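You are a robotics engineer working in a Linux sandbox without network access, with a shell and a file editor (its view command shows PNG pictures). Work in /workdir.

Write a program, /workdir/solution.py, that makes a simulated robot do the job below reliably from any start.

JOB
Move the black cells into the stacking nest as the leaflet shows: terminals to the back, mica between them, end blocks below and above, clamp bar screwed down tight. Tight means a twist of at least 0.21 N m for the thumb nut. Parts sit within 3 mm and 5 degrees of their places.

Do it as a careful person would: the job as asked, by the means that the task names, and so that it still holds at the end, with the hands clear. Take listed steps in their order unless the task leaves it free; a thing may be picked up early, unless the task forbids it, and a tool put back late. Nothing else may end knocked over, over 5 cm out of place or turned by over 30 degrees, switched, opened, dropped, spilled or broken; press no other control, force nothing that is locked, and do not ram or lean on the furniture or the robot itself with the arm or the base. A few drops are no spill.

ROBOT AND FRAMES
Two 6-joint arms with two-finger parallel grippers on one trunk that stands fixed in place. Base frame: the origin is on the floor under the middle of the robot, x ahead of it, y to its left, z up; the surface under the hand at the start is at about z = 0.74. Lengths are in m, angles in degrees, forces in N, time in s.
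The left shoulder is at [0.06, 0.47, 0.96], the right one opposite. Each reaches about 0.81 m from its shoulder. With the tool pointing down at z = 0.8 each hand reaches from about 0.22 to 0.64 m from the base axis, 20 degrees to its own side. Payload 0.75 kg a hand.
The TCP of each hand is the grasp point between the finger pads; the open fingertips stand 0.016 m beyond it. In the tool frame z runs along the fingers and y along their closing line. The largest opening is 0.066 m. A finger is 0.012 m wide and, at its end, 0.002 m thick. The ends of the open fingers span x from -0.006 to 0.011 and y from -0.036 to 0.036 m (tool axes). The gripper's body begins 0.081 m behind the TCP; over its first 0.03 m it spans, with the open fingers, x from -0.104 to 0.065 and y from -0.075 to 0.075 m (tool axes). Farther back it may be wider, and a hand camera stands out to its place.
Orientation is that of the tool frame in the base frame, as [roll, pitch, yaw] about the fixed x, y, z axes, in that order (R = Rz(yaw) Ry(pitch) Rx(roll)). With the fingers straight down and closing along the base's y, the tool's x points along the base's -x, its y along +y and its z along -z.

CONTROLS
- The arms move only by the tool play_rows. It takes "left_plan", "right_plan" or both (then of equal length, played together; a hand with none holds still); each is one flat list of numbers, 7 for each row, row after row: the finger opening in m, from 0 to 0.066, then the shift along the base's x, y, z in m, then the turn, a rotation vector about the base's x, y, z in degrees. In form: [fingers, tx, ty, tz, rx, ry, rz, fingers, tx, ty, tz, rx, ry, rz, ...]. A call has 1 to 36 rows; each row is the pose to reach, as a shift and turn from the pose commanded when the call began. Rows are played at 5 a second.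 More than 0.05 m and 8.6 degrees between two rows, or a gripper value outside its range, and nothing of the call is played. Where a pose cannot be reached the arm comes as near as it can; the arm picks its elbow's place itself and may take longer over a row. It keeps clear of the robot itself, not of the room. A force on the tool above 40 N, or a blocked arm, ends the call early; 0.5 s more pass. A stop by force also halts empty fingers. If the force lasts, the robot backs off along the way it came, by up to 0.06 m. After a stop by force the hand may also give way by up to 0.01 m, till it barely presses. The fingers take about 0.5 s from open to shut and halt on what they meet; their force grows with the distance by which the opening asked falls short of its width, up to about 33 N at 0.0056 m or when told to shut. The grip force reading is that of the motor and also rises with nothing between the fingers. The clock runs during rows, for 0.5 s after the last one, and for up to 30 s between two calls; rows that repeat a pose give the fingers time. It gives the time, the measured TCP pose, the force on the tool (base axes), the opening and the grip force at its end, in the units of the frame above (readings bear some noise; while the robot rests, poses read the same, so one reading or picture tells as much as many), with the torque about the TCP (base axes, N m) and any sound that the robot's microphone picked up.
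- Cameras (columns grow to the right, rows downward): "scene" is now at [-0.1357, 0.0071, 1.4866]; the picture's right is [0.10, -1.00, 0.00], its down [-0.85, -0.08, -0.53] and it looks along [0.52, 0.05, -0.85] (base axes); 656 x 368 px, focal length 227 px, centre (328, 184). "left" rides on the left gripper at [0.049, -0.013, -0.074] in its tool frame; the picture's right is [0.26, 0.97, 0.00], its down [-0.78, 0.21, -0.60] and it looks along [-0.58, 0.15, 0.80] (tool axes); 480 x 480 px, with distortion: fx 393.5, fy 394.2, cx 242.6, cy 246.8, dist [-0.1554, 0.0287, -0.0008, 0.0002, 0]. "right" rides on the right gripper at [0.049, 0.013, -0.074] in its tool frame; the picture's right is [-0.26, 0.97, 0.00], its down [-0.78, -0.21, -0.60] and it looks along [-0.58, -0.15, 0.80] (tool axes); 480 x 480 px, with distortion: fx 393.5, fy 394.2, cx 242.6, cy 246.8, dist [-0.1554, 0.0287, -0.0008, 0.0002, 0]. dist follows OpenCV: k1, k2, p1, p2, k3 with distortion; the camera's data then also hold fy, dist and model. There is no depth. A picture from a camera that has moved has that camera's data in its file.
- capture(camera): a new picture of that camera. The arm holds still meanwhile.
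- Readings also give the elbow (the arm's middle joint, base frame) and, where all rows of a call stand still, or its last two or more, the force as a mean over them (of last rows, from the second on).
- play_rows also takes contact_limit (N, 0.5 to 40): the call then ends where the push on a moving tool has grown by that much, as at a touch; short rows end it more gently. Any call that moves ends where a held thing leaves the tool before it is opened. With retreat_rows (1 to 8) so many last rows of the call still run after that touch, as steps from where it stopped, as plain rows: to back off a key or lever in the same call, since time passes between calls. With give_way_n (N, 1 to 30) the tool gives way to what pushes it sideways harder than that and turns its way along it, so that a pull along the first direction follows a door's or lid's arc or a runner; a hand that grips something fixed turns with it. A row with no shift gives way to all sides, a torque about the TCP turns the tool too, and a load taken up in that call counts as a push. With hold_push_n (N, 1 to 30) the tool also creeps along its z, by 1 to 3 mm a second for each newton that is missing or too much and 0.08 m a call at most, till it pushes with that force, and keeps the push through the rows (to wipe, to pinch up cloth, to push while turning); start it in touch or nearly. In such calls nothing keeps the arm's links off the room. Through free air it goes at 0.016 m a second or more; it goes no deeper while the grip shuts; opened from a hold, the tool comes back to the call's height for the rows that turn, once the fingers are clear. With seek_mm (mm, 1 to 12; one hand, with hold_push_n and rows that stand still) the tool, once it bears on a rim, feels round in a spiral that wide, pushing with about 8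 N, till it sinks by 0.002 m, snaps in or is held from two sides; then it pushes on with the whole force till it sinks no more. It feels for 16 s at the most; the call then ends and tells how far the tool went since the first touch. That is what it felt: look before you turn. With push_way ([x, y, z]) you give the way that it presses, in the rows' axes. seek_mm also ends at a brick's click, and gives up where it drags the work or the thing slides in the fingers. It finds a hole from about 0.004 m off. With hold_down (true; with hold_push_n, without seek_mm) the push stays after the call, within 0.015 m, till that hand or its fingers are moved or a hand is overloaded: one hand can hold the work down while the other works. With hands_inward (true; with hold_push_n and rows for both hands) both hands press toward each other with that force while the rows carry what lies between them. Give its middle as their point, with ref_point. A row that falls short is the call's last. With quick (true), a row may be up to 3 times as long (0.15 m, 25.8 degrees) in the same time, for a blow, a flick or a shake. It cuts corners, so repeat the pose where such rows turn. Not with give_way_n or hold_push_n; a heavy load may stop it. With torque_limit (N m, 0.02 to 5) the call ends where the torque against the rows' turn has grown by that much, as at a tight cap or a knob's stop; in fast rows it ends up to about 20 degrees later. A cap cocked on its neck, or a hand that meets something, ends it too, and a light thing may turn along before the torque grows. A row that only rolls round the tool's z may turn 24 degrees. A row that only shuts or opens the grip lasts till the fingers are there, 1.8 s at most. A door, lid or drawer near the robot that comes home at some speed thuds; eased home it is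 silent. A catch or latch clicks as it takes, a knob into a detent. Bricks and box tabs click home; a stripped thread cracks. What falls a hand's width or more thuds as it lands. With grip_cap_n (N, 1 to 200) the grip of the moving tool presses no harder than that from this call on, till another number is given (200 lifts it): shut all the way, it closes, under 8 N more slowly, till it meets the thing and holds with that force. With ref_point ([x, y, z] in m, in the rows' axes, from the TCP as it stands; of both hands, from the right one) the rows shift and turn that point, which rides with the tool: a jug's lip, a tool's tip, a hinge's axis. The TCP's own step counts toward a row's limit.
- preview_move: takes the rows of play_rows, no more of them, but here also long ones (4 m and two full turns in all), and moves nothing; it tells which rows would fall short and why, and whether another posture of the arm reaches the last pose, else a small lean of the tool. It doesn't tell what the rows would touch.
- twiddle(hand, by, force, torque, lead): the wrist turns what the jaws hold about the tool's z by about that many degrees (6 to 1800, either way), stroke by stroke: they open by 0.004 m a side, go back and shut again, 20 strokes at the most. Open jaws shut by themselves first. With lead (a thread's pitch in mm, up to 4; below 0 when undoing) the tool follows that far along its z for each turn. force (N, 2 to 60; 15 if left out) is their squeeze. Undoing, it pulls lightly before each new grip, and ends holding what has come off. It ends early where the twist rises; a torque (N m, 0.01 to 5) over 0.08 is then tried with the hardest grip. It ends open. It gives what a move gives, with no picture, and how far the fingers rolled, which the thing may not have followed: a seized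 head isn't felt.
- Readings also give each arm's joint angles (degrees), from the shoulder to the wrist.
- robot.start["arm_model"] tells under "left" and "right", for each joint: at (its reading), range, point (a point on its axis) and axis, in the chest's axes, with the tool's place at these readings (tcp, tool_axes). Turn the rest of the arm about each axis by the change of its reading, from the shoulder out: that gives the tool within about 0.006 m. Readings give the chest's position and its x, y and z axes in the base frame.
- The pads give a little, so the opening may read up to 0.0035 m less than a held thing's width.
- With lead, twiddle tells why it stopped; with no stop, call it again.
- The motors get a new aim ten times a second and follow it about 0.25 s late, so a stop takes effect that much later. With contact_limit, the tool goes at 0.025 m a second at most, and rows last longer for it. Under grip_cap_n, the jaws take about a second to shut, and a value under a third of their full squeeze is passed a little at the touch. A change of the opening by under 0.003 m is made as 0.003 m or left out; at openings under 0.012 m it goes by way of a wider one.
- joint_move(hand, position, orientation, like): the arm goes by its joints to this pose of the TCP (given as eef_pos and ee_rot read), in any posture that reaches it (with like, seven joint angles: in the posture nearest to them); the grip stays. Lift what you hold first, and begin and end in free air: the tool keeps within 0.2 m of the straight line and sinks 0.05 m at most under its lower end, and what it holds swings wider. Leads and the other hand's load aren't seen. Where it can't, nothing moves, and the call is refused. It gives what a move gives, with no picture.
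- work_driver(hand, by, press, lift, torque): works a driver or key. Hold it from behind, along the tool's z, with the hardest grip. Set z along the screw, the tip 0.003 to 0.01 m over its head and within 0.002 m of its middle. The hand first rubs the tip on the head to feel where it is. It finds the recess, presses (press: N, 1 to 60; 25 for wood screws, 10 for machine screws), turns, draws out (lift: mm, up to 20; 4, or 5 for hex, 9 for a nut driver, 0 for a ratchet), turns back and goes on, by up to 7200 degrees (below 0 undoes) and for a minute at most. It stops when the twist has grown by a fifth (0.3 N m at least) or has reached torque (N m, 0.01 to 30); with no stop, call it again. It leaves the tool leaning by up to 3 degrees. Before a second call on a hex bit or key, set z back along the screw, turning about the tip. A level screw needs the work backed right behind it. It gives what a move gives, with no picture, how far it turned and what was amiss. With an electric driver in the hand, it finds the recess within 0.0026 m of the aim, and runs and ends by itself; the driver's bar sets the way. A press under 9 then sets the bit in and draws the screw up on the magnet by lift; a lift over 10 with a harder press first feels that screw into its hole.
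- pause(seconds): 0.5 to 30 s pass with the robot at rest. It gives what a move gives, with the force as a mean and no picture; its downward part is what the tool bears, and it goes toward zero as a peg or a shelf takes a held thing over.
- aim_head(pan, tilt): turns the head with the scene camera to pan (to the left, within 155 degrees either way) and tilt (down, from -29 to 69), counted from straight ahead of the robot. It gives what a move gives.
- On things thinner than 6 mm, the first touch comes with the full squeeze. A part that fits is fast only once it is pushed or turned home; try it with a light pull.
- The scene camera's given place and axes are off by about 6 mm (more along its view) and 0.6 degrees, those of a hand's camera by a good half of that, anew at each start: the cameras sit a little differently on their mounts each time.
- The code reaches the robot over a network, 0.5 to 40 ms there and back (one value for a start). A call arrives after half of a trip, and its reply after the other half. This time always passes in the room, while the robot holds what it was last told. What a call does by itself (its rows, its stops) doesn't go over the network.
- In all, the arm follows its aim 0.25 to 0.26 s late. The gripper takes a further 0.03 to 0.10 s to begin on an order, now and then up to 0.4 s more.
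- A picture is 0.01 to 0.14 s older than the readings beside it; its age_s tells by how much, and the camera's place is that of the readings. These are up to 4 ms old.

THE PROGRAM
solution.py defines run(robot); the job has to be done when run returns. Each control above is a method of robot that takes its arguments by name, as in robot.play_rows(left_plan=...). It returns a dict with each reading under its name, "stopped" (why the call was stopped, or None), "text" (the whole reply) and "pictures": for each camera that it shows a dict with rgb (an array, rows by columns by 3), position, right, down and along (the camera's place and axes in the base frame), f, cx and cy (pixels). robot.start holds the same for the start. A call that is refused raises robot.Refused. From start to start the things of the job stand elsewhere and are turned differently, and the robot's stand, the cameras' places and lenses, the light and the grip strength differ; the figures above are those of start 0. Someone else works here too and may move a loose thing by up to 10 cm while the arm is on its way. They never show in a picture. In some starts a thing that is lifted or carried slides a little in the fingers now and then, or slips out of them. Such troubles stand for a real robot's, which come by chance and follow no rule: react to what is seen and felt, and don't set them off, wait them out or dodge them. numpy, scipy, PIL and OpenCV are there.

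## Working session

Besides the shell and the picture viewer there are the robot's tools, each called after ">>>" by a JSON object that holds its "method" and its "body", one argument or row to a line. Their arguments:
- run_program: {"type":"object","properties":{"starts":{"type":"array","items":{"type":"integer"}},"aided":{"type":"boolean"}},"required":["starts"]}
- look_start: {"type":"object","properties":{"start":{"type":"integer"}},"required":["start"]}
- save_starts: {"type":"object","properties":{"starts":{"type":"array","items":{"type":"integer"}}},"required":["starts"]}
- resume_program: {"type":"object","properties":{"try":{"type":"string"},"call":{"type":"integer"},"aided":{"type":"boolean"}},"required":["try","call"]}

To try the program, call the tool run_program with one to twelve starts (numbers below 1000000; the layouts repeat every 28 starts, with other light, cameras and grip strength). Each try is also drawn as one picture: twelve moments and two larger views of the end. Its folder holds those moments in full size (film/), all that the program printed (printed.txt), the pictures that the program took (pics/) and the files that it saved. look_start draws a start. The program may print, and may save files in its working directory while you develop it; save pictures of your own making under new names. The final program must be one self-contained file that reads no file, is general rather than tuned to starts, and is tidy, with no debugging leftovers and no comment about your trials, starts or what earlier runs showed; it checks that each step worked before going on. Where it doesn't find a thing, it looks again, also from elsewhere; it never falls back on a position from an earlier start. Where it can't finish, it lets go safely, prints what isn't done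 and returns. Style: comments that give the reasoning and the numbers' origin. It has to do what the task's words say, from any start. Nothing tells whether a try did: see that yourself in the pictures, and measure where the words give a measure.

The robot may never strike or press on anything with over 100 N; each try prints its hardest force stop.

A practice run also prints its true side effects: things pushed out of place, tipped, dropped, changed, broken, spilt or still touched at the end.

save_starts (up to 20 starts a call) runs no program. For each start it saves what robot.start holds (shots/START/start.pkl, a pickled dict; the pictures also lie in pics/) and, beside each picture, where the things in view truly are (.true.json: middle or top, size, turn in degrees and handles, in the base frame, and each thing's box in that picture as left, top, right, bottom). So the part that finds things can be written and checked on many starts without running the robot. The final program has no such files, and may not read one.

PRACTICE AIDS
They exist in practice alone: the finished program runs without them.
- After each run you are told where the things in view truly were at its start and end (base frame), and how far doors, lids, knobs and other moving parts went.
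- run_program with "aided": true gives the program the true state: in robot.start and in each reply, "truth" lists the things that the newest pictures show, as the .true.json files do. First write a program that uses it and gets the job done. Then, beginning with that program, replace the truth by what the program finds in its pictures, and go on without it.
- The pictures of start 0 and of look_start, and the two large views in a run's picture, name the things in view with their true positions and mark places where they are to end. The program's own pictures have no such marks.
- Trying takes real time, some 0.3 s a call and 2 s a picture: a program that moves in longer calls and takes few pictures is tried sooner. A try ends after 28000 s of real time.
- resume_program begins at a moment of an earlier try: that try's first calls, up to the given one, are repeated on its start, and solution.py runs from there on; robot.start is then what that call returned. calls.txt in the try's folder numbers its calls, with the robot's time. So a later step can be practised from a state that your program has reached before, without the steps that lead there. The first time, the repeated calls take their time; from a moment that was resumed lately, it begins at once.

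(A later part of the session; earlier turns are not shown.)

```bash
cd /workdir && cat src/e_arm.py && cat src/g_plan.py
```

```text
# ---------------------------------------------------------------------------
# An arm: where it truly is, and how to bring it somewhere in spite of friction.
# ---------------------------------------------------------------------------
class Trouble(Exception):
    """A step didn't work out."""


class Arm:
    # The true angles (degrees) and the shoulder's place (m) differ from the readings by a part
    # that lasts through a start and one that changes with posture and load: their spreads.
    LASTING = np.r_[1.0, 1.5, 2.0, 3.0, 3.0, 4.0, 12 * MM, 12 * MM, 8 * MM]
    CHANGING = np.r_[0.15, 0.3, 0.4, 0.7, 0.7, 0.7, np.full(3, 1 * MM)]
    STILL = np.array([0.04, 0.12, 0.2, 0.15, 0.2, 0.15])    # a joint this near to its goal is left alone

    def __init__(self, robot, name):
        self.robot, self.name = robot, name
        self.side = 1 if name == "left" else -1
        self.shoulder = np.array([0.06, 0.47 * self.side, 0.96])
        self.error = np.zeros(18)
        self.doubt = np.diag(np.r_[self.LASTING, self.CHANGING] ** 2)
        # Friction and weight keep each joint off its aim: in row 0 when it has turned backward,
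        # in row 1 when forward. These are learnt: slowly for all postures, quickly for the present one.
        self.usual_lag = np.array([[0.15, 0.45, 0.75, 0.15, 0.15, 0.2], [-0.15, 0.1, 0.0, -0.2, -0.2, -0.1]])
        self.local_lag = np.zeros((2, 6))
        self.note(robot.start)
        self.anchor(np.full(6, -1))
        self.q_looked = self.q
        self.asked = self.opening
        self.told_mount = inv(self.read) @ Picture(robot.start["pictures"][name]).T
        self.mount, self.calibrated = self.told_mount, False
        self.held, self.parked = None, False

    def note(self, reply):
        self.reply = reply
        self.read = pose(reply[self.name + "_eef_pos"],
                         Rotation.from_euler("xyz", reply[self.name + "_ee_rot"], degrees=True).as_matrix())
        self.q = backward(self.shoulder, self.read)[0]
        self.opening = reply[self.name + "_opening"]
        self.borne = reply[self.name + "_contact_force"][2]     # how hard something holds the tool up

    def links(self, q, error=None):
        error = self.error[:9] + self.error[9:] if error is None else error
        return forward(self.shoulder + error[6:], q + error[:6])

    @property
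    def tool(self):
        """The tool's true pose, as well as it is known."""
        return self.links(self.q)[0][0]

    def angles(self, T, straightest=0.0):
        """The readings at which the tool truly is at these poses."""
        error = self.error[:9] + self.error[9:]
        return backward(self.shoulder + error[6:], T, straightest + error[2]) - error[:6]

    def expect(self):
        """The covariance of the tool's true pose before a new picture, and its slopes by the errors."""
        kept = 0.985 * np.exp(-np.linalg.norm(self.q - self.q_looked) / 100)
        keep = np.r_[np.ones(9), np.full(9, kept)]
        self.error, self.q_looked = self.error * keep, self.q
        self.doubt = self.doubt * np.outer(keep, keep) + np.diag(np.r_[np.zeros(9), (1 - kept ** 2) * self.CHANGING ** 2])
        error, here = self.error[:9] + self.error[9:], self.tool
        slopes = np.array([between(here, self.links(self.q, error + 1e-3 * d)[0][0]) / 1e-3 for d in np.eye(9)]).T
        slopes = np.c_[slopes, slopes]
        return slopes @ self.doubt @ slopes.T, slopes

    def learn(self, view, slopes):
        """Correct the errors by the tool's pose as a picture gave it (a Kalman step)."""
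        gain = self.doubt @ slopes.T @ np.linalg.inv(view.doubt)
        for _ in range(2):
            self.error = self.error + gain @ between(self.tool, view.tool)
        self.doubt = self.doubt - gain @ (view.doubt - view.doubt_left) @ gain.T

    def lengths(self, path, mm, degrees):
        """How many rows of that length the steps between rows of angles take."""
        tools = forward(self.shoulder, path)[0]
        steps = np.array([between(a, b) for a, b in zip(tools, tools[1:])]) / spread(mm, degrees)
        return np.maximum(np.linalg.norm(steps.reshape(-1, 2, 3), axis=2).max(1), abs(np.diff(path, axis=0)).max(1) / degrees)

    def play(self, aims, opening, **options):
        """Play rows of aimed angles, split where they are near the robot's limits. Returns why it stopped, or None."""
        path = np.vstack([self.aim, aims])
        lengths = self.lengths(path, 45, 8) / (3 if options.get("quick") else 1)
        aims = np.vstack([np.linspace(a, b, int(length) + 2)[1:] for a, b, length in zip(path, aims, lengths)])
        for some in np.array_split(aims, (len(aims) - 1) // 36 + 1):
            start = forward(self.shoulder, self.aim)[0][0]
            rows = [np.r_[np.clip(opening, 0, 0.066), between(start, T) / spread(1000, 1)] for T in forward(self.shoulder, some)[0]]
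            self.note(self.robot.play_rows(**{self.name + "_plan": np.ravel(rows).tolist()}, **options))
            self.aim, self.asked, self.parked = some[-1], opening, False
            if self.reply["stopped"]:
                return self.reply["stopped"]
        return None

    def lag(self, q, way):
        """Each joint's lag at these angles, after turning backward (0), forward (1) or in an unknown way (-1)."""
        tool = forward(self.shoulder, q * (0, 1, 1, 1, 1, 1))[0][0]
        load = np.sin(np.radians(q[1])) + 0.62 * np.sin(np.radians(q[1] + q[2])) + 0.2 * tool[0, 2]
        lags = self.usual_lag + self.local_lag
        lags[:, 1] += np.array([1.25, 0.3]) * load      # the shoulder's friction grows with the arm's leverage
        return np.where(way < 0, lags.mean(0), lags[way, np.arange(6)])

    def follow(self, path, opening=None, pace=1.0, free=True, **options):
        """Go through these rows of angles, easing in and out. free: nothing is expected to hold the tool back."""
        path = np.vstack([self.q, np.clip(path, LOWEST, HIGHEST)])
        done = np.r_[0, np.cumsum(self.lengths(path, 25 * pace, 7 * pace) + 1e-6)]
        count = int(np.ceil(done[-1] + min(2, done[-1])))
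        speed = np.minimum(np.minimum(np.arange(count) + 1, count - np.arange(count)), 3)
        goals = np.array([np.interp(np.cumsum(speed) / speed.sum() * done[-1], done, joint) for joint in path.T]).T
        self.local_lag *= np.exp(-(abs(np.diff(path, axis=0)).sum(0) / 5) ** 2)
        aims, aim, at, way = [], self.aim, self.q, np.full(6, -1)
        for goal in goals:
            moves = (abs(goal - at) > self.STILL) | ((way >= 0) & ((goal > at) == way))
            way = np.where(moves, goal > at, way)
            aim, at = np.where(moves, goal - self.lag(goal, way), aim), np.where(moves, goal, at)
            aims.append(aim)
        aims = np.maximum(aims + aims[-1:], LOWEST - 1)
        stopped = self.play(aims, self.asked if opening is None else opening, **options)
        if not stopped and abs(self.q - goals[-1]).max() > 12:
            stopped = "it fell short"
        LOG.append(dict(arm=self.name, goal=goals[-1], aim=self.aim, q=self.q, way=way, start=path[0], free=free, stopped=stopped, t=self.reply['t'], held=self.held and self.held.kind, force=self.reply[self.name+'_contact_force']))  # DEV
        if stopped:
            say('STOP', force(self))  # DEV
            self.anchor(way)
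        elif free or self.borne < 6:
            moved = np.flatnonzero(way >= 0)
            surprise = np.clip(self.q - self.aim - self.lag(self.q, way), -1, 1)[moved]
            self.usual_lag[way[moved], moved] += 0.2 * surprise * free
            self.local_lag[way[moved], moved] += 0.5 * surprise
        return stopped

    def anchor(self, way):
        """At the start and after a stop the robot's aim isn't known; a move by joints to the very spot sets it.

        High over the bench that move also turns the wrist back, should the robot have flipped it."""
        self.aim = np.clip(self.q - self.lag(self.q, way), LOWEST, HIGHEST)
        T = forward(self.shoulder, self.aim)[0][0]
        like = list(self.reply[self.name + "_joint angles"])
        if T[2, 3] > BENCH_Z + 0.22:
            like = like[:4] + self.aim[3:].tolist()
        try:
            self.note(self.robot.joint_move(hand=self.name, position=T[:3, 3].tolist(), like=like,
                                            orientation=Rotation.from_matrix(T[:3, :3]).as_euler("xyz", degrees=True).tolist()))
        except self.robot.Refused:      # then the aim is about where the arm stopped
            self.aim = self.q

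    def line(self, goal, start=None):
        """Rows of angles along the straight way to a true pose; where that is out of reach, the tool falls short."""
        start = self.tool if start is None else start
        step = between(start, goal)
        count = int(np.abs(step / spread(8, 3)).max()) + 1
        return self.angles([nudged(start, step * (i + 1) / count) for i in range(count)], LOWEST[2] + 1)

    def move(self, goal, **options):
        return self.follow(self.line(goal), **options)

    def settle(self, goal, within, **options):
        """Move, up to three times, until the tool is within these bounds of a true pose. Returns why it stopped, or None."""
        for _ in range(3):
            stopped = (abs(between(self.tool, goal)) > within).any() and self.move(goal, **options)
            if stopped:
                return stopped
        return None

    def fingers(self, opening, rows=2):
        if self.play(np.array([self.aim] * rows), opening):
            self.anchor(np.full(6, -1))


# ---------------------------------------------------------------------------
# Planning: which arm takes which part how, and whether it has to lay it down on
# the way, for the other arm or for a better grip. Each choice has a cost; one
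# more lift costs LIFT, and what can't be done costs infinitely much.
# ---------------------------------------------------------------------------
LIFT = 1.2
HOVER = 30 * MM                         # the hand comes straight down from this far above
PRESS = 4 * MM                          # a finger aimed this far into a part presses on it with some 10 N
TURNS = {"cell": [0], "mica": [0, 180], "block": [0, 180], "bar": [0, 180], "nut": range(0, 360, 15)}
LEANS = range(-57, 58, 3)
FALL = 56 * MM                          # the most that a slab is left to slide down between the guides
# A slab's greatest tilt about its long axis, at the guides' rim and low down. A thick slab gets
# wider as it tilts: a block then catches on the rim, and a cell wedges from 9 degrees on.
MOST_TILT = {"cell": (4, 6), "block": (4, 10), "mica": (14, 14)}
DEPTH = {"cell": -4 * MM, "block": -4 * MM, "mica": -4 * MM, "bar": -2 * MM, "nut": 0.0}   # of the finger ends


def jaws_for(kind):
    """The opening that passes a part's sides; a cell's terminals stand out by 4 mm."""
    return min(0.066, SIZE[kind][0] + 16 * MM)


def make_grips(kind, yaws, leans, alongs, tilts=(0,), skews=(0,), rises=(0,)):
    """Poses of the tool in a part's frame, and their costs.

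    A lean about the closing line keeps the pads flat on the part's sides; tilt and skew don't."""
    yaw, lean, along, tilt, skew, rise = np.array(list(itertools.product(yaws, leans, alongs, tilts, skews, rises)), float).T
    down = np.array([[0, 1, 0], [1, 0, 0], [0, 0, -1.0]])
    R = turns("z", skew) @ turns("y", tilt) @ turns("z", yaw) @ turns("x", -lean) @ down
    depth = DEPTH[kind] + rise * MM - SIZE[kind][0] / 2 * np.tan(np.radians(abs(tilt)))
    weight = 0.1 if kind == "mica" else 0.6             # a heavy part held off its middle may swing down
    cost = weight * (along / 50) ** 2 + 0.3 * (lean / 45) ** 2 + 0.3 * abs(tilt) + 0.15 * abs(skew) * (kind != "nut")
    across = 2 * MM * (abs(along) > 15) * (kind == "cell")     # over a terminal a cell's middle is that much farther back
    return poses(np.c_[across, along * MM, depth] - R @ TIP, R), cost


def squared(grips):
    """The grips that come out of these when the pads have turned the part square to them."""
    R = grips[:, :3, :3]
    axis = np.cross(R[:, :, 1], np.c_[np.sign(R[:, 0, 1]), np.zeros((len(R), 2))])
    R = Rotation.from_rotvec(axis / np.sinc(np.arcsin(np.linalg.norm(axis, axis=1)) / np.pi)[:, None]).as_matrix() @ R
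    return poses(grips[:, :3, 3] + (grips[:, :3, :3] - R) @ TIP, R)


def grips_for(kind, awkward=False):
    if kind == "nut":
        if awkward:
            return make_grips(kind, (0, 180), LEANS, [0], (-8, -4, 0, 4, 8), range(0, 180, 4), (0, 3.5))
        return make_grips(kind, (0, 180), LEANS, [0], [0], range(0, 180, 6))
    if awkward:                         # at a skew of more than 20 degrees the leaning fingers no longer pass a slab's sides
        return make_grips(kind, (0, 180), range(-60, 61, 5), range(-60, 61, 15), range(-20, 21, 5), np.linspace(-20, 20, 7))
    return make_grips(kind, (0, 180), LEANS, range(-60, 61, 6))


def tip_corners(opening):
    return np.array([(x * MM, s * opening / 2, TIP[2], 1) for s in (-1, 1) for x in (-1, 4, 9)]).T


def strain(bench, arm, T, obstacles, opening):
    """The cost of tool poses: it rises as the elbow gets straight or the room gets tight."""
    q = arm.angles(T)
    cost = np.full(len(q), np.inf)
    left = 0.5 if arm.held else 1.0     # a grip never comes out quite as planned, so it may use up half of the margins
    some = np.flatnonzero(((q > LOWEST + left * SPARE) & (q < HIGHEST - left * SPARE)).all(1))
    for chunk in np.array_split(some, len(some) // 1000 + 1):
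        if len(chunk):
            room = bench.room(arm, q[chunk], obstacles, opening, far=10 * MM)
            short = np.maximum([(10 * MM - room) / (7 * MM), (32 - q[chunk, 2]) / 15, (q[chunk, 1] - 73) / 8], 0)
            cost[chunk] = np.where(room > left * 2.5 * MM, (short ** 2).sum(0), np.inf)
    return cost


def reach_for(bench, arm, part, T, grips):
    """The costs of holding a part that lies at T by these grips, and the tool's poses.

    Where the finger ends would meet what is under them, the tool stays that much higher."""
    tools, cost = T @ grips, np.full(len(grips), np.inf)
    some = np.flatnonzero(arm.angles(tools)[:, 2] > LOWEST[2])
    if not len(some):
        return cost, tools
    obstacles, opening = bench.obstacles(part), jaws_for(part.kind)
    ends = (tools[some] @ np.c_[tip_corners(opening + 3 * MM), tip_corners(part.size[0])])[:, :3].transpose(0, 2, 1)
    lift = np.maximum((obstacles.widened(3 * MM).top(ends) - ends[..., 2]).max(1), 0)
    tools[some, 2, 3] += lift
    # How far the higher finger reaches down the part's side.
    heights = (inv(T) @ tools[some] @ tip_corners(part.size[0]))[:, 2].reshape(-1, 2, 3)
    bite = part.size[2] / 2 - (0.75 * heights.min(2) + 0.25 * heights.max(2)).max(1)
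    firm = (bite > 1.5 * MM) | (part is arm.held)
    some, bite = some[firm], bite[firm]
    enough = min(8 * MM, part.size[2] + 2 * MM)
    cost[some] = 3 * np.maximum(1 - bite / enough, 0) ** 2 + np.maximum(
        *(strain(bench, arm, raised(tools[some], h), obstacles, opening) for h in (0, HOVER)))
    return cost, tools


class Plan:
    """The ways by which a part gets to its seat, the pose in which it is to end."""

    def __init__(self, bench, kind, seat):
        self.bench, self.kind, self.seat = bench, kind, seat
        self.grips, self.effort = grips_for(kind)
        self.direct, self.spot_costs = {}, {}
        for arm in bench.arms:
            # A grip comes out some millimetres and degrees off, so its neighbours' costs count too.
            cost = self.to_seat(arm, self.grips)[0]
            worst = maximum_filter(cost.reshape(2, len(LEANS), -1), (1, 3, 3)).ravel()
            self.direct[arm] = 0.5 * cost + 0.5 * np.minimum(worst, cost + 2 * LIFT)

    def to_seat(self, arm, grips):
        """For each grip: the cost of lowering the part to its seat, its angles on the way, and the height where it is let go.

        Where the arm doesn't reach all the way down, a slab goes between the guides at a slant, which leans the hand
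        toward its shoulder: tilted, or sloping along its length. It slides down the last bit."""
        best, angles, falls = np.full(len(grips), np.inf), np.zeros((len(grips), 5)), np.zeros(len(grips))
        slopes, shares = ((0, 8, 16), (0, 0.5, 1)) if len(grips) > 1 else (range(-8, 17, 4), (0, 0.25, 0.5, 0.75, 1))
        slants = [(-share * MOST_TILT[self.kind][0], -arm.side * high, -share * MOST_TILT[self.kind][1], -arm.side * low)
                  for share in shares for low, high in itertools.combinations_with_replacement(slopes, 2) if self.kind in STACK]
        for group in ([(0, 0, 0, 0)], slants):
            ways = np.array([(*slant, yaw) for slant in group for yaw in TURNS[self.kind]], float).reshape(-1, 5)
            n, way = np.divmod(np.arange(len(grips) * len(ways)), max(len(ways), 1))
            cost, fall = self.lowering(arm, grips[n], ways[way], best[n])
            for k in np.argsort(cost)[:np.isfinite(cost).sum()][::-1]:
                best[n[k]], angles[n[k]], falls[n[k]] = cost[k], ways[way[k]], fall[k]
        return best, angles, falls

    def over_seat(self, angles, height):
        """The part's poses at a height over its seat, for rows of tilt and slope at the rim, the same low down, and yaw."""
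        angles = np.atleast_2d(angles)
        share = np.clip(1 + (self.seat[2, 3] + height - BENCH_Z - GUIDE_TOP) / (55 * MM), 0, 1)
        tilt, slope = (share * angles[:, :2] + (1 - share) * angles[:, 2:4]).T
        # The lower end of a sloping slab comes in first; it keeps farther from its guides, as it is out of the camera's sight.
        return self.seat @ poses(np.outer(share * slope, (0, 0.15 * MM, 0)) + (0, 0, height),
                                 turns("x", slope) @ turns("y", tilt) @ turns("z", angles[:, 4]))

    def lowering(self, arm, grips, angles, bound):
        """The cost, where it is under the bound, and the part's last height, for rows of a grip and the part's angles."""
        size, slab = SIZE[self.kind], self.kind in STACK
        obstacles, opening = self.bench.obstacles(*self.bench.loose()), size[0] + 10 * MM
        # Where the camera looks flatter than 30 degrees, the part hides the nest from it.
        sight = (self.over_seat(angles, 1.0) @ grips @ arm.mount)[:, 2, 2]
        awkward = (np.clip((np.degrees(np.arccos(-sight)) - 60) / 14, 0, 1.4) ** 2
                   + abs(angles[:, :4]) @ (0.03, 0.02, 0.03 + 8 * size[2], 0.04) + 0.3 * angles[:, :4].any(1))
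        best, worst, falls = np.full(len(grips), np.inf), np.zeros(len(grips)), np.zeros(len(grips))
        some, most = np.flatnonzero(awkward < bound), FALL * slab
        entry = self.bench.T[2, 3] + (GUIDE_TOP if slab else STUD_TOP) + size[2] / 2 + 10 * MM - self.seat[2, 3]
        for height in np.r_[np.arange(entry, most + 5 * MM, -12 * MM), np.arange(most, -MM, -4 * MM)] + MM:
            if not len(some):
                break
            T = self.over_seat(angles[some], height)
            ends = inv(self.seat) @ T @ grips[some] @ tip_corners(size[0])
            lift, squeeze = np.zeros((2, len(some)))
            if slab:                    # corners and finger ends stay above the layer beneath, the fingers between the guides
                lowest = np.minimum(height - abs(T[:, 2, :3]) @ size / 2, ends[:, 2].min(1))
                lift, room = np.maximum(MM - size[2] / 2 - lowest, 0), GUIDE_Y - abs(ends[:, 1]).max(1)
                squeeze = np.where(room > 4 * MM, np.maximum((12 * MM - room) / (6 * MM), 0) ** 2, np.inf)
            T[:, 2, 3] += lift
            # A hand that rubs on a guide is worse than some more millimetres of sliding.
            worst[some] = np.maximum(worst[some], 2.5 * strain(self.bench, arm, T @ grips[some], obstacles, opening) + squeeze)
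            fall = (height + lift - MM) / (25 * MM)
            cost = worst[some] + awkward[some] + fall + fall ** 2
            better = (cost < np.minimum(best, bound)[some]) & (height < most + 2 * MM)
            best[some[better]], falls[some[better]] = cost[better], (height + lift)[better]
            some = some[(worst[some] + awkward[some] < np.minimum(best, bound)[some]) & (lift < MM / 10)]
        return best, falls

    def spots(self, part):
        """Free places to lay the part down, and the costs from there on."""
        if part not in self.spot_costs:
            places = [(-110, y, 0) for y in (-50, 0, 40)] + [(-185, y, 0) for y in range(-120, 301, 30)]
            if self.kind != "nut":
                places += [(x, y, 16) for x, y in POCKETS] + [(x, y, 10) for x in range(-140, 61, 40) for y in (-195, -210, -385)]
            places = [(self.bench.T @ shift(*np.array(place) * MM), None) for place in places]
            if self.kind in STACK:      # the clamp bar lies where both hands reach; it makes a stand, though a narrow one
                places += [(upright(bar.T) @ shift(0, y * MM, bar.size[2] / 2), bar) for y in (-80, -40, 0, 36)
                           for bar in self.bench.loose("bar") if bar.T[2, 2] > 0.999 and bar.T[2, 3] < BENCH_Z + 10 * MM]
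            self.spot_costs[part] = []
            for T, stand in places:
                T = raised(T, part.size[2] / 2)
                if gaps(T, part.boxes, self.bench.obstacles(part, stand, fixed=False))[0] < (22 if self.kind == "nut" else 7) * MM:
                    continue
                for yaw in (0, 180) if self.kind == "cell" else (0,):
                    costs = [np.inf]
                    for arm, direct in self.direct.items():
                        some = np.flatnonzero(np.isfinite(direct))
                        some = some[np.argsort(direct[some] + self.effort[some])[:300]]
                        if len(some):
                            there = reach_for(self.bench, arm, part, T @ turn("z", yaw), self.grips[some])[0]
                            costs.append((there + direct[some] + self.effort[some]).min())
                    if np.isfinite(min(costs)):
                        cost = LIFT + min(costs) + (stand is not None)
                        self.spot_costs[part] += [(cost, T @ turn("z", yaw + t)) for t in TURNS[self.kind]]
            self.spot_costs[part].sort(key=lambda spot: spot[0])
        return self.spot_costs[part]

    def to_spot(self, arm, part, grips):
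        """For each grip: the cost of the way through the best place to lay the part down, and the tool's pose there."""
        best, tools = np.full(len(grips), np.inf), np.tile(np.eye(4), (len(grips), 1, 1))
        for onward, T in self.spots(part):
            some = np.flatnonzero(best > onward + 0.3)
            if len(some):
                cost, there = reach_for(self.bench, arm, part, T, grips[some])
                better = cost + onward < best[some]
                best[some[better]], tools[some[better]] = cost[better] + onward, there[better]
        return best, tools

    def choose(self, parts, arms, near=None):
        """The cheapest way to begin: (cost, part, arm, grip).

        Detours and awkward grips are only looked at where nothing cheaper is left. near: the tool's pose, if it is there already."""
        best = (np.inf, None, None, None)
        for least, awkward, detour in ((0, False, False), (LIFT + 0.3, False, True), (LIFT + 1.5, True, True)):
            for part, arm in itertools.product(parts, arms):
                if best[0] < least:
                    return best
                grips, effort = grips_for(self.kind, True) if awkward else (self.grips, self.effort)
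                cost, tools = reach_for(self.bench, arm, part, part.T, grips)
                cost += effort
                for other, tried in part.tried:     # what hasn't led to the seat before is the less likely to do so now
                    cost += 1.5 * (other == arm.name) * (abs(grips - tried)[:, :3] < (0.12, 0.12, 0.12, 10 * MM)).all((1, 2))
                if near is not None:
                    cost += 2 * np.linalg.norm(tools[:, :3, :3] - near[:3, :3], axis=(1, 2))
                if detour:
                    cost[np.argsort(cost)[200:]] = np.inf
                    some = np.flatnonzero(np.isfinite(cost))
                    if len(some):
                        held = grips[some] if self.kind == "nut" else squared(grips[some])
                        cost[some] += np.minimum(self.to_spot(arm, part, held)[0], self.to_seat(arm, held)[0])
                else:
                    cost += self.direct[arm]
                if cost.min() < best[0]:
                    best = (cost.min(), part, arm, grips[cost.argmin()])
        return best

    def towing(self, parts):
        """The best way to drag one of these parts into reach: (cost, part, arm, the tool's pose on it, the tool's shift, its last pose).

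        The shut fingers press on its nearer end; the other end trails behind, so that the part also turns toward the arm."""
        best = (np.inf, None, None, None, None, None)
        grips, effort = grips_for(self.kind, True)
        grips, effort = grips[effort < 3], effort[effort < 3]       # afterwards a slightly awkward grip has to do
        for part, arm in itertools.product(parts, self.bench.arms):
            obstacles, resting = self.bench.obstacles(part), self.bench.resting(part, part.T)
            end = np.sign(apply(inv(part.T), arm.shoulder)[1]) * part.size[1]
            ends = [(0, 0.33 * end, part.size[2] / 2), (0, -0.5 * end, 0)]
            point = apply(resting, ends[0])
            lean, roll = np.array(list(itertools.product(range(0, 56, 5), (0, 180)))).T
            R = turns("z", bearing(point - arm.shoulder)) @ turns("y", 180 - lean) @ turns("z", roll)
            tools = poses(point - R @ TIP, R)
            ease = np.maximum(*(strain(self.bench, arm, raised(tools, h), obstacles, 0.0) for h in (-PRESS, HOVER)))
            for way in range(0, 360, 15) if np.isfinite(ease).any() else ():
                T, step = resting, turn("z", way)[:3, 0] * 10 * MM
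                for n in range(1, 13):
                    head, tail = apply(T, ends)
                    T = pose(step) @ about(head, turn("z", bearing(head + step - tail) - bearing(head - tail))) @ T
                    if gaps(raised(T, 3 * MM), part.boxes.widened(min(n, 5) * MM), obstacles)[0] < 0:
                        break
                    if n % 3 == 0:
                        cost = (np.maximum(ease, strain(self.bench, arm, pose(n * step) @ tools, obstacles, 0.0)) + 0.05 * n
                                + (reach_for(self.bench, arm, part, T, grips)[0] + effort).min())
                        if cost.min() < best[0]:
                            best = (cost.min(), part, arm, inv(resting) @ tools[cost.argmin()], n * step, T)
        return best
```

```bash
cd /workdir && cat src/h_handle.py && cat src/i_screw.py && cat src/c_shapes.py && cat debug.py
```

```text
# ---------------------------------------------------------------------------
# Handling: taking a part, setting it into its seat, laying it down.
# ---------------------------------------------------------------------------
def off(arm, goal):
    """How far the tool is from a pose, in mm and degrees."""
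    return abs(between(arm.tool, goal) / spread(1, 1))


def check(stopped, doing):
    if stopped:
        raise Trouble(f"stopped while {doing}: {stopped}")


def come_over(bench, arm, goal, opening=None):
    """Bring the tool to a pose in free air, to about a millimetre sideways."""
    if (off(arm, goal) > (15, 15, 25, 10, 10, 10)).any():
        bench.travel(arm, goal, opening)
    else:
        check(arm.settle(goal, spread([0.7, 0.7, 3.5], [0.8, 0.8, 0.5]), opening=opening), "taking aim")


def tow(bench, plan, parts):
    """Drag one of these parts, which no grip reaches, nearer with the finger ends."""
    _, part, arm, touch, way, T = plan.towing(parts)
    if part is None:
        raise Trouble(f"no {plan.kind} is within reach")
    bench.use(arm)
    say('tow', _, describe(np.eye(4), touch), way * 1000, rel(bench, part.T), rel(bench, T))  # DEV
    for height in (HOVER, 15 * MM):
        come_over(bench, arm, raised(part.T @ touch, height), 0.0)
        bench.look(arm, part, unsure=height == HOVER)
        if part.share < 0.45:
            raise Trouble(f"a {part.kind} isn't where it was")
    pressed = raised(part.T @ touch, -PRESS)
    for goal in (pressed, pose(way) @ pressed):
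        check(arm.follow(arm.line(goal, pressed), pace=0.4, free=False), f"dragging the {part.kind}")
        say('towed', u(between(goal, arm.tool)), force(arm))  # DEV
    part.T, part.sd = T, ROUGHLY
    check(bench.rise(arm, 40 * MM), "leaving a part")
    if not look_closely(bench, part):
        raise Trouble(f"the {part.kind} hasn't followed the fingers")
    say('lies', rel(bench, part.T))  # DEV


def take(bench, plan, parts):
    """Take the handiest of these parts and lift it. Returns the arm."""
    _, part, arm, grip = plan.choose(parts, bench.arms)
    if part is None:
        tow(bench, plan, parts)
        _, part, arm, grip = plan.choose(parts, bench.arms)
        if part is None:
            raise Trouble(f"the {plan.kind} is still out of reach")
    bench.use(arm)
    opening, height = jaws_for(part.kind), HOVER
    tool = reach_for(bench, arm, part, part.T, grip[None])[1][0]
    for n in range(7):
        come_over(bench, arm, raised(tool, height), opening)
        bench.look(arm, part, unsure=n == 0)
        moved = [other for other in bench.loose() if other is part and part.share < 0.45 or other.seen > 60 and other.share < 0.15]
        if moved:
            raise Trouble(f"a {moved[0].kind} isn't where it was")
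        cost, (tool,) = reach_for(bench, arm, part, part.T, grip[None])
        if n == 0 or not np.isfinite(cost[0]):
            _, _, _, grip = plan.choose([part], [arm], near=arm.tool)
            if grip is None:
                raise Trouble(f"the {part.kind} can't be taken as it lies")
            tool = reach_for(bench, arm, part, part.T, grip[None])[1][0]
        say('take', part.kind, arm.name, describe(part.T, tool), 'off', off(arm, tool))  # DEV
        if n and (off(arm, tool) < (1.2 + 0.2 * n, 2.5, 40, 2, 2, 2)).all():
            break
        height = 20 * MM
    part.tried.append((arm.name, grip))
    # Where the finger ends have to go down to what the part lies on, they are to touch it.
    touch = tool[2, 3] - (part.T @ grip)[2, 3] > 0.5 * MM
    goal = raised(tool, -1.5 * MM * touch)
    for n in range(7):                  # each move ends a little differently, the more so the farther the arm is stretched
        check(arm.move(goal, pace=0.5, free=not touch), f"reaching for the {part.kind}")
        if (off(arm, tool) < np.multiply((2.5, 2.5, 1.2 if touch else 2.0, 2, 2, 2), max(1, n / 2))).all():
            break
    say('at grip', u(between(tool, arm.tool)), 'touch', touch, force(arm))  # DEV
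    if off(arm, tool)[2] > 5:
        raise Trouble(f"the fingers didn't get down beside the {part.kind}")
    arm.fingers(0.0, 4)
    say('opening', arm.opening, arm.reply[arm.name + '_grip_force'])  # DEV
    if not -4 * MM < arm.opening - part.size[0] < 13 * MM:
        raise Trouble(f"the fingers didn't get the {part.kind}")
    if part.kind == "nut":              # it is round: its x is taken to run along the closing line
        part.T = part.T @ turn("z", heading(arm.tool @ turn("z", 90)) - heading(part.T))
    arm.held, part.taken_at = part, arm.tool
    part.T = inv(arm.tool) @ part.T
    check(bench.rise(arm, 35 * MM), f"lifting the {part.kind}")
    look_at_held(bench, arm, unsure=True)
    return arm


def holds(arm):
    return arm.held is not None and arm.opening > arm.held.size[0] - 5 * MM


def look_at_held(bench, arm, unsure=False):
    """Measure the part in the hand: it may have slid."""
    part = arm.held
    bench.look(arm, part, unsure)
    say('held', describe(np.eye(4), inv(part.T)), 'at', rel(bench, arm.tool @ part.T), arm.opening)  # DEV
    if not holds(arm):
        raise Trouble(f"the {part.kind} has slipped out")


def let_go(bench, arm, T, sd, clear):
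    """Open the fingers, see that the part lies about at T, and rise to the height clear."""
    part = arm.held
    arm.fingers(min(0.066, arm.opening + 10 * MM), 3)
    arm.held, part.T, part.sd = None, T, sd
    check(bench.rise(arm, 12 * MM), "leaving a part")
    bench.look(arm, part)
    say('rests', rel(bench, part.T), round(part.share, 2))  # DEV
    check(bench.rise(arm, max(clear - arm.tool[2, 3], 15 * MM)), "leaving a part")


def lower(arm, way, led=False):
    """Lower the tool slowly along a row of poses, or till something bears it. After nine of them the way is corrected.

    led: guides or studs hold the part, so the tool stays where they have put it sideways."""
    for _ in range(len(way) // 9 + 3):
        above = arm.tool[2, 3] - way[:, 2, 3]
        ahead = shift(*(arm.tool - way[abs(above).argmin()])[:2, 3] * led) @ way[above > 2.5 * MM][:9]
        # The joints' friction reads up to 5 N here, rubbing on the guides as much again.
        if not len(ahead) or arm.follow(arm.angles(ahead), pace=0.4, free=False) or arm.borne > 13:
            break
        say('  lower', u(between(ahead[-1], arm.tool)), force(arm))  # DEV


def lay_down(bench, plan, arm):
    """Lay the held part where it is best taken anew, else where it came from."""
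    part = arm.held
    cost, (tool,) = plan.to_spot(arm, part, inv(part.T)[None])
    T = (tool if np.isfinite(cost[0]) else part.taken_at) @ part.T
    say('lay', part.kind, rel(bench, T), cost)  # DEV
    for n in range(4):
        come_over(bench, arm, raised(T @ inv(part.T), 12 * MM if n else HOVER))
        look_at_held(bench, arm)
        if (off(arm, T @ inv(part.T)) < (2, 2, 40, 2, 2, 1.5)).all():
            break
    lower(arm, T[None] @ inv(part.T))
    say('laid', rel(bench, arm.tool @ part.T), force(arm))  # DEV
    let_go(bench, arm, bench.resting(part, arm.tool @ part.T), ROUGHLY, 0)


def set_in(bench, plan, arm, tries):
    """Lower the held part to its seat and let go. Where the grip won't do for that, the part stays in the hand.

    The more tries there have been, the more readily a poor grip is put up with."""
    part, slab = arm.held, plan.kind in STACK
    rim = bench.T[2, 3] + (GUIDE_TOP if slab else STUD_TOP)
    corners = np.array(list(itertools.product((-0.5, 0.5), (-0.5, 0.5), (-0.5,)))) * part.size
    # The guides' flare takes up 3 mm; the holes of bar and nuts have less than 1 mm to spare.
    within = (1.2, 1.2, 0.7) if slab else (0.6, 0.6, 0.35 if plan.kind == "bar" else 180)
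    planned, catches = None, 0
    for n in range(12):
        if planned is None or (abs(between(planned, inv(part.T)) / spread(2.5, 2)) > 1).any():
            planned = inv(part.T)
            (cost,), (angles,), (fall,) = plan.to_seat(arm, planned[None])
            # Jaws that stay wider than the part (a cell's terminals aside) hold it by its corners, askew.
            cost += 4 * (part.kind != "cell" and arm.opening > part.size[0] + 0.6 * MM)
            say('to seat', round(cost, 1), angles, 'fall', round(fall * 1000))  # DEV
            if cost == np.inf or cost > LIFT + 1 and cost > plan.to_spot(arm, part, planned[None])[0][0] + 1 + tries:
                return
            entry = plan.over_seat(angles, 1.0)[0]
            entry = raised(entry, rim - apply(entry, corners)[:, 2].min())
        come_over(bench, arm, raised(entry, (6 if n else 14) * MM) @ inv(part.T))
        look_at_held(bench, arm)
        error = abs(between(arm.tool @ part.T, entry) / spread(1, 1))
        if n == 0 or (error[[0, 1, 5]] > np.multiply(within, 1 + 0.15 * n)).any() or error[3:5].max() > 2:
            continue
        # First just past the rim: a part that catches there only turns in the fingers, and a corner stays up.
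        grip, top = inv(part.T), entry[2, 3] - plan.seat[2, 3]
        way = np.concatenate([plan.over_seat(angles, h) for h in np.linspace(top, fall, int((top - fall) / (5 * MM)) + 2)])
        depths = rim - (way[:, 2, :3] @ corners.T).max(1) - way[:, 2, 3]
        inside = min(np.searchsorted(depths, (12 if slab else 5) * MM), len(way) - 1)
        lower(arm, way[:inside + 1] @ grip)
        look_at_held(bench, arm)
        T = arm.tool @ part.T
        say('entered', round(1000 * (rim - apply(T, corners)[:, 2].max())), round(1000 * depths[inside]), u(between(way[inside], T)))  # DEV
        if rim - apply(T, corners)[:, 2].max() > 0.35 * depths[inside] and abs(T - way[inside])[:2, 3].max() < 5 * MM:
            lower(arm, way[inside:] @ grip, led=True)
            if arm.tool[2, 3] < (way[-1] @ grip)[2, 3] + (15 if slab else 8) * MM:
                break
        say('caught')  # DEV
        check(arm.move(raised(arm.tool, rim + 8 * MM - apply(arm.tool @ part.T, corners)[:, 2].min()), pace=0.5, free=False),
              "backing out")
        catches += 1
        if catches == 4:                # a new grip is likelier to help than a fifth try
            return
    else:
        return
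    say('release', rel(bench, arm.tool @ part.T), force(arm), 'room', bench.room(arm, arm.q, bench.obstacles(), arm.opening) * 1000, arm.q)  # DEV
    let_go(bench, arm, plan.seat @ turn("z", angles[4]), spread([1, 1, 3], [2, 2, 1]), bench.T[2, 3] + 0.2)


# ---------------------------------------------------------------------------
# Screwing a nut down: stroke by stroke, the hand turning about the stud.
# ---------------------------------------------------------------------------
NUT_SET, NUT_HOME = 174.5 * MM, 166 * MM                # height of a nut's middle on the stud's end, and on the bar
PITCH = 1.25 * MM                       # M8
TIGHT, WRIST_FRICTION = 0.21, 0.07      # N m; the second is what a turn in free air reads
STROKE_STEP = 6                         # degrees between the poses of a stroke
NUT_JAWS = 44 * MM


def stroke_for(bench, nut):
    """The arm and its grips along the longest clockwise stroke, of half a turn at most, that it can make with ease."""
    best = (-np.inf, None, None)
    for arm, lean in itertools.product(bench.arms, range(-45, 46, 3)):
        grips = make_grips("nut", [0], [lean], [0], skews=range(540, 0, -STROKE_STEP))[0]
        tools = pose(nut.T[:3, 3]) @ grips
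        cost = np.maximum(*(strain(bench, arm, raised(tools, h), bench.obstacles(nut), NUT_JAWS) for h in (0, 15 * MM)))
        for count in range(7, 32, 4):
            worst = np.lib.stride_tricks.sliding_window_view(cost, count).max(1)
            merit, first = np.log(count) - worst.min() - 0.01 * abs(lean), worst.argmin()
            if merit > best[0]:
                best = (merit, arm, grips[first:first + count])
    if best[1] is None:
        raise Trouble("a nut on its stud is out of reach")
    return best[1:]


def screw_down(bench, nut):
    """Turn a nut that sits on its stud down on the bar, and tighten it."""
    _, y, z = apply(inv(bench.T), nut.T[:3, 3])
    nut.T = bench.T @ shift(0, np.sign(y) * STUD_Y, z)
    arm, grips = stroke_for(bench, nut)

    def tools(some, height=0.0):
        return raised(pose(nut.T[:3, 3]) @ grips[some], height)

    def look():
        """Measure how far down the nut is; in all other ways the stud holds it."""
        before, nut.sd = nut.T, spread([0.3, 0.3, 2], 0.2)
        bench.look(arm, nut)
        say('nut', rel(bench, nut.T), nut.share)  # DEV
        nut.T = raised(before, nut.T[2, 3] - before[2, 3])

    def expect(there):
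        if not there:
            nut.placed = False
            raise Trouble("a nut isn't on its stud")

    bench.use(arm)
    for height in (25 * MM, 15 * MM):
        come_over(bench, arm, tools(0, height), NUT_JAWS)
        look()
    expect(nut.share > 0.3)
    firm, twists = 0, []                # how many strokes of the final tightening are left, and what they have read
    for n in range(int(1.5 * (NUT_SET - NUT_HOME) / PITCH * 360 / STROKE_STEP / (len(grips) - 1)) + 12):
        check(arm.settle(tools(0), spread([1.2, 1.2, 2.2], 2), pace=0.5), "reaching for a nut")
        arm.fingers(0.0, 3)
        expect(abs(arm.opening - nut.size[0]) < 5 * MM)
        # The hand bears down by a millimetre, so that the thread takes.
        gripped, path = apply(arm.tool, TIP), arm.angles(tools(slice(1, None), min(arm.tool[2, 3] - tools(0)[2, 3], 2 * MM) - MM))
        if not firm:
            stopped = arm.follow(path, free=False, torque_limit=TIGHT + 0.04)
        elif firm > 1:
            # The pads slip round the nut at 0.3 to 0.5 N m, so this can't strip the thread. Brisk strokes get the most out of them.
            stopped = arm.follow(path[:10], pace=2, free=False, quick=True)
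        else:                           # by single steps over one of the nut's twelve corners, to read the twist that it holds
            for q in path[:7]:
                check(arm.follow(q[None], pace=0.3, free=False), "tightening a nut")
                twists.append(arm.reply[arm.name + "_torque"][2])
            stopped, nut.tight = None, sorted(twists)[-2] > TIGHT + WRIST_FRICTION
            say('twists', twists)  # DEV
        # On a nut that has come home one pad may slip and the other roll the hand off sideways.
        held_up = stopped or np.linalg.norm(apply(arm.tool, TIP) - gripped) > 7 * MM
        reached = np.linalg.norm(arm.angles(tools(slice(None))) - arm.q, axis=1).argmin()
        say('stroke', n, firm, force(arm)[:80], (apply(arm.tool, TIP) - gripped) * 1000, reached, len(path))  # DEV
        arm.fingers(NUT_JAWS, 2)
        if nut.tight:
            break
        nut.T = raised(nut.T, -PITCH * STROKE_STEP * reached / 360 * (not firm))
        if held_up:
            check(bench.rise(arm, 15 * MM), "leaving a nut")
        check(arm.follow(arm.angles(tools(slice(reached, None, -1), 15 * MM if held_up else MM))), "turning back")
        if held_up or n % 4 == 0:
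            look()
        if firm:
            firm -= 1
        elif held_up and nut.T[2, 3] < BENCH_Z + NUT_HOME + 2.5 * MM:   # higher up it is cocked, or the hand is off its axis
            firm = 5
    check(bench.rise(arm, 20 * MM), "leaving a nut")
    if not nut.tight:
        raise Trouble("a nut doesn't get tight")


# ---------------------------------------------------------------------------
# Shapes, in mm, as measured in close pictures. The bench frame has its origin
# on the bench under the nest's middle, x to the back and y to the left. A part
# has its origin in its middle, x across it (a cell's terminals at +x), y along.
# ---------------------------------------------------------------------------
BENCH_Z = 0.74
NEST_FLOOR = 22 * MM
GUIDE_Y, GUIDE_TOP = 63.4 * MM, 151 * MM    # where the corner guides begin, and their height
STUD_Y, STUD_TOP = 97 * MM, 171 * MM
RAILS = (-160, -260, -335, -435)
POCKETS = [(x, y) for y in (207, 380) for x in (-97, -7, 83)]
SIZE = {kind: np.array(size) * MM for kind, size in {
    "block": (52, 148, 12), "cell": (52, 148, 14), "mica": (52, 148, 3), "bar": (24, 220, 12),
    "nut": (30, 30, 18)}.items()}
STACK = ["block"] + ["cell", "mica"] * 5 + ["cell", "block"]


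def fixture_solids():
    """Nest, feed plate with its pockets, and rails."""
    solids = [box((-69, 69), (-121, 123), (0, 8.6), "grey"), box((-152, 129), (123, 462), (0, 8.6), "grey"),
              box((-55, 55), (-117, 117), (8.6, 22.2), "metal")]
    for sx, sy in itertools.product((-1, 1), repeat=2):
        # A corner guide: two liners that leave 54 x 150 mm and flare at the top, a post and its gusset.
        side = [(x, y, z) for y in (63.4, 79.5) for x, z in ((27, 22), (32.2, 22), (32.2, 150.7), (30, 150.7), (27, 144))]
        end = [(x, y, z) for x in (16.4, 26.5) for y, z in ((74.7, 22), (79.8, 22), (79.8, 150.7), (77.6, 150.7), (74.7, 144))]
        post = list(itertools.product((32.2, 38.3), (63.5, 79.2), (22, 147.2)))
        gusset = [(x, y, z) for y in (69, 74) for x, z in ((38.3, 22), (53.8, 22), (38.3, 85))]
        solids += [Solid(np.array(points) * (sx, sy, 1) * MM, stuff)
                   for points, stuff in ((side, "black"), (end, "black"), (post, "orange"), (gusset, "orange"))]
    for y in (-96.9, 96.9):
        solids += [cylinder(0, y, 8.5, (22, 144.3), "metal"), cylinder(0, y, 3.7, (144.3, 171), "metal")]
    for (x, y), s in itertools.product(POCKETS, (-1, 1)):
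        solids += [box((x - 21.8, x + 21.2), (y + s * 52.8, y + s * 79.5), (8.6, 16), "orange"),
                   box((x - 21.8, x + 21.2), (y + s * 75.9, y + s * 79.5), (16, 20), "orange")]
    return solids + [box((-169.5, 144.5), (y - 4.5, y + 4.5), (0, 10), "metal") for y in RAILS]


FIXTURE = fixture_solids()
BENCH = [box((-220, 280), (-520, 520), (-30, -4), "green", False)]     # drawn low, so as not to hide a part fitted too low
SOLIDS = {
    "cell": [box((-26, 26), (-74, 74), (-7, 7), "black"), box((-18.4, 8.3), (-35.3, 35.3), (6, 7.1), "white"),
             box((17, 27), (30, 54), (-7, 7.1), "red"), box((17, 27), (-54, -30), (-7, 7.1), "white"),
             box((-26.2, -25), (-72, 72), (-5.5, 5.5), "grey")],
    "mica": [box((-26, 26), (-74, 74), (-1.5, 1.5), "tan")],
    "block": [box((-26, 26), (-74, 74), (-6, 6), "metal")],
    "bar": [box((-12, 12), (-110, 110), (-6, 6), "orange")]
           + [cylinder(0, y, 4.6, (5, 6.05), "bore", sides=12) for y in (-96.9, 96.9)],
    "nut": [cylinder(0, 0, 15, (-4.5, 9), "black"), cylinder(0, 0, 8.5, (-9, -4.5), "black")],
}


def finger_solids(opening):
    """The fingers in the tool's frame. They taper to their ends; farther up they only hide the view."""
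    end = [(x, y, 15.7) for x in (-1, 9) for y in (0, 1.5)]
    middle = [(-14.9, 3.6, -25), (-14.9, 19, -25), (17, 5, -25), (17, 19.6, -25)]
    root = [(x, y, -42) for x in (-21.5, 21.5) for y in (5, 26)] + [(x, y, -72) for x in (-19, 19) for y in (7, 26)]
    return [Solid((np.array(points) * MM + (0, opening / 2, 0)) * (1, s, 1), "finger", outline)
            for s in (-1, 1) for points, outline in ((end + middle, True), (middle + root, False))]


# ---- development aids (not part of the final program) ----
import pickle, time, os
np.set_printoptions(linewidth=200, suppress=True, precision=1)
LOG, SHOTS, SLID, RESUME, VERBOSE = [], [], [], None, False
def STOP(B): return max(a.reply['t'] for a in B.arms) > 3600
KIND = {'black cell': 'cell', 'mica strip': 'mica', 'end block': 'block', 'clamp bar': 'bar', 'thumb nut': 'nut'}
def truthpose(t):
    T = pose(t['centre']) @ turn('z', t['yaw'] + 90)
    if t['name'] == 'black cell': T = T @ shift(x=-0.002)
    if t['name'] == 'mica strip': T[2, 3] += 0.0005
    return T
def overlay(v, sc=1.0, gamma=0.7):
    im = (255 * (np.clip(v.picture.rgb[:, :, ::-1], 0, 255) / 255) ** gamma).astype(np.uint8)
    im = cv2.resize(im, None, fx=sc, fy=sc, interpolation=cv2.INTER_CUBIC)
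    m = v.outlines(step=5.0)
    if len(m['uv']):
        tg, sure = v.find_edges(m, 3); ok = (np.linalg.norm(tg - m['uv'], axis=1) < 1.5) & (sure > 0.15)
        for p, o in zip((m['uv'] + .5) * sc - .5, ok): cv2.circle(im, (int(p[0] * 16), int(p[1] * 16)), 14, (255, 0, 0) if o else (255, 0, 255), -1, cv2.LINE_AA, 4)
    return np.ascontiguousarray(im[::-1, ::-1]) if v.picture.size[0] == v.picture.size[1] else im
def u(step): return step / spread(1, 1)
def rel(B, T): return u(between(np.eye(4), inv(B.T) @ T))[:3].tolist().__class__(np.r_[(inv(B.T) @ T)[:3, 3] * 1000, Rotation.from_matrix((inv(B.T) @ T)[:3, :3]).as_euler('xyz', degrees=True)].round(1).tolist())
def describe(T, tool):
    G = inv(T) @ tool; a = Rotation.from_matrix(G[:3, :3] @ np.array([[0, 1, 0], [1, 0, 0], [0, 0, -1.]])).as_euler('xyz', degrees=True); tip = apply(G, TIP) * 1000
    return f'lean{-a[0]:.1f} tilt{a[1]:.1f} yaw{a[2]:.1f} x{tip[0]:.1f} al{tip[1]:.1f} d{tip[2]:.1f}'
def force(arm): return f"F{arm.reply[arm.name + '_contact_force']} T{arm.reply[arm.name + '_torque']} {arm.reply['stopped'] or ''}"
_print = print
def print(*a, **k):
    if os.getcwd() == '/workdir' or str(a[0]).startswith(('Trouble', 'Done', 'Not done')): _print(*[str(x)[:90] for x in a] if os.getcwd() != '/workdir' else a, **k)
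    if os.getcwd() != '/workdir':
        with open('log.txt', 'a') as f: _print(*a, file=f)
def say(*a): print('   ', *a, flush=True)
def debug_view(bench, arm, view, f):
    n = len(SHOTS); SHOTS.append(dict(arm=arm and arm.name, tool=view.tool, expected=view.expected, mount=view.mount, doubt=view.doubt, calls=getattr(bench.robot, 'calls', 0),
                                      things=[(t.T, t.expected, t.sd, t.rides, t.seen, t.matched) for t in view.things]))
    fx = view.things[-1]
    print(f"  look{n} c{getattr(bench.robot, 'calls', 0)} {arm.name if arm else 'scene'} fix {fx.matched}/{fx.seen} d={u(between(view.expected, view.tool))}", *([f"| {f.matched}/{f.seen} d={u(between(f.expected, f.T))}"] if f else []))
    if os.getcwd() == '/workdir': return
    im = overlay(view); cv2.putText(im, str(n), (5, 25), 0, 0.8, (0, 0, 255), 2)
    cv2.imwrite(f'v{n:03d}.jpg', im, [cv2.IMWRITE_JPEG_QUALITY, 85])
def dump():
    pickle.dump((LOG, SHOTS, BEFORE), open('log.pkl', 'wb'))
class Counting:
    def __init__(s, robot): s.robot, s.calls, s.start, s.Refused = robot, 0, robot.start, robot.Refused; s.truth = []
    def __getattr__(s, name):
        if name.startswith('__'): raise AttributeError(name)
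        def call(**kw):
            s.calls += 1; r = getattr(s.robot, name)(**kw); s.last = r
            if name == 'capture' and 'truth' in r:
                TT = r['truth']; TT = TT['things'] if isinstance(TT, dict) else TT
                s.truth = [t for t in s.truth if t['centre'] not in [o['centre'] for o in TT]] + TT
            if 'sound' in r or 'heard' in r: print('  SOUND', r.get('sound'), r.get('heard'))
            return r
        return call
def state(B):
    strip = lambda o: {k: v for k, v in vars(o).items() if k not in ('robot', 'reply', 'held')}
    return pickle.dumps(dict(T=B.T, back=(B.backdrop.T, B.backdrop.half), calls=B.robot.calls, arms=[strip(a) for a in B.arms], held=[B.parts.index(a.held) if a.held else None for a in B.arms], parts=[vars(p) for p in B.parts]))
BEFORE = []
def debug_before(B, arm, focus, unsure, calibrate): BEFORE.append((len(SHOTS), state(B), B.arms.index(arm), focus and B.parts.index(focus), unsure, calibrate))
def checkpoint(B, tag):
    c = B.robot.calls
    open(f'ck{c}.pkl', 'wb').write(state(B)); dump()
    print(f'CHECKPOINT {tag} call {c} t={B.arms[0].reply.get("t")},{B.arms[1].reply.get("t")} cpu={time.process_time():.0f}', flush=True)
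def restore(robot, path):
    d = pickle.loads(open(path, 'rb').read() if isinstance(path, str) else path); B = Bench.__new__(Bench); B.robot = robot; B.T = d['T']; B.backdrop = Boxes(*d['back']); robot.calls = d['calls']; robot.last = robot.start
    B.parts, B.arms = [], []
    for v in d['parts']: p = Part.__new__(Part); p.tried = []; vars(p).update(v); B.parts.append(p)
    for v, h in zip(d['arms'], d['held']):
        a = Arm.__new__(Arm); a.calibrated = True; vars(a).update(v); a.robot = robot; a.held = None if h is None else B.parts[h]; B.arms.append(a)
        if a.name + '_eef_pos' in robot.start: a.note(robot.start)
    return B
def setup(robot):
    B = Bench(robot); TT = robot.start['truth']; TT = TT['things'] if isinstance(TT, dict) else TT
    c = np.array([t['centre'] for t in TT if t['name'] == 'black cell']).mean(0)
    B.T = shift(round(c[0] + 0.007, 2), round(c[1] - 0.2935, 2), 0.74)
    B.parts = [Part(KIND[t['name']], truthpose(t), ROUGHLY) for t in TT]
    for p, t in zip(B.parts, TT):
        if t['tilt'] > 1: p.T = B.resting(p, p.T)
    return B
```

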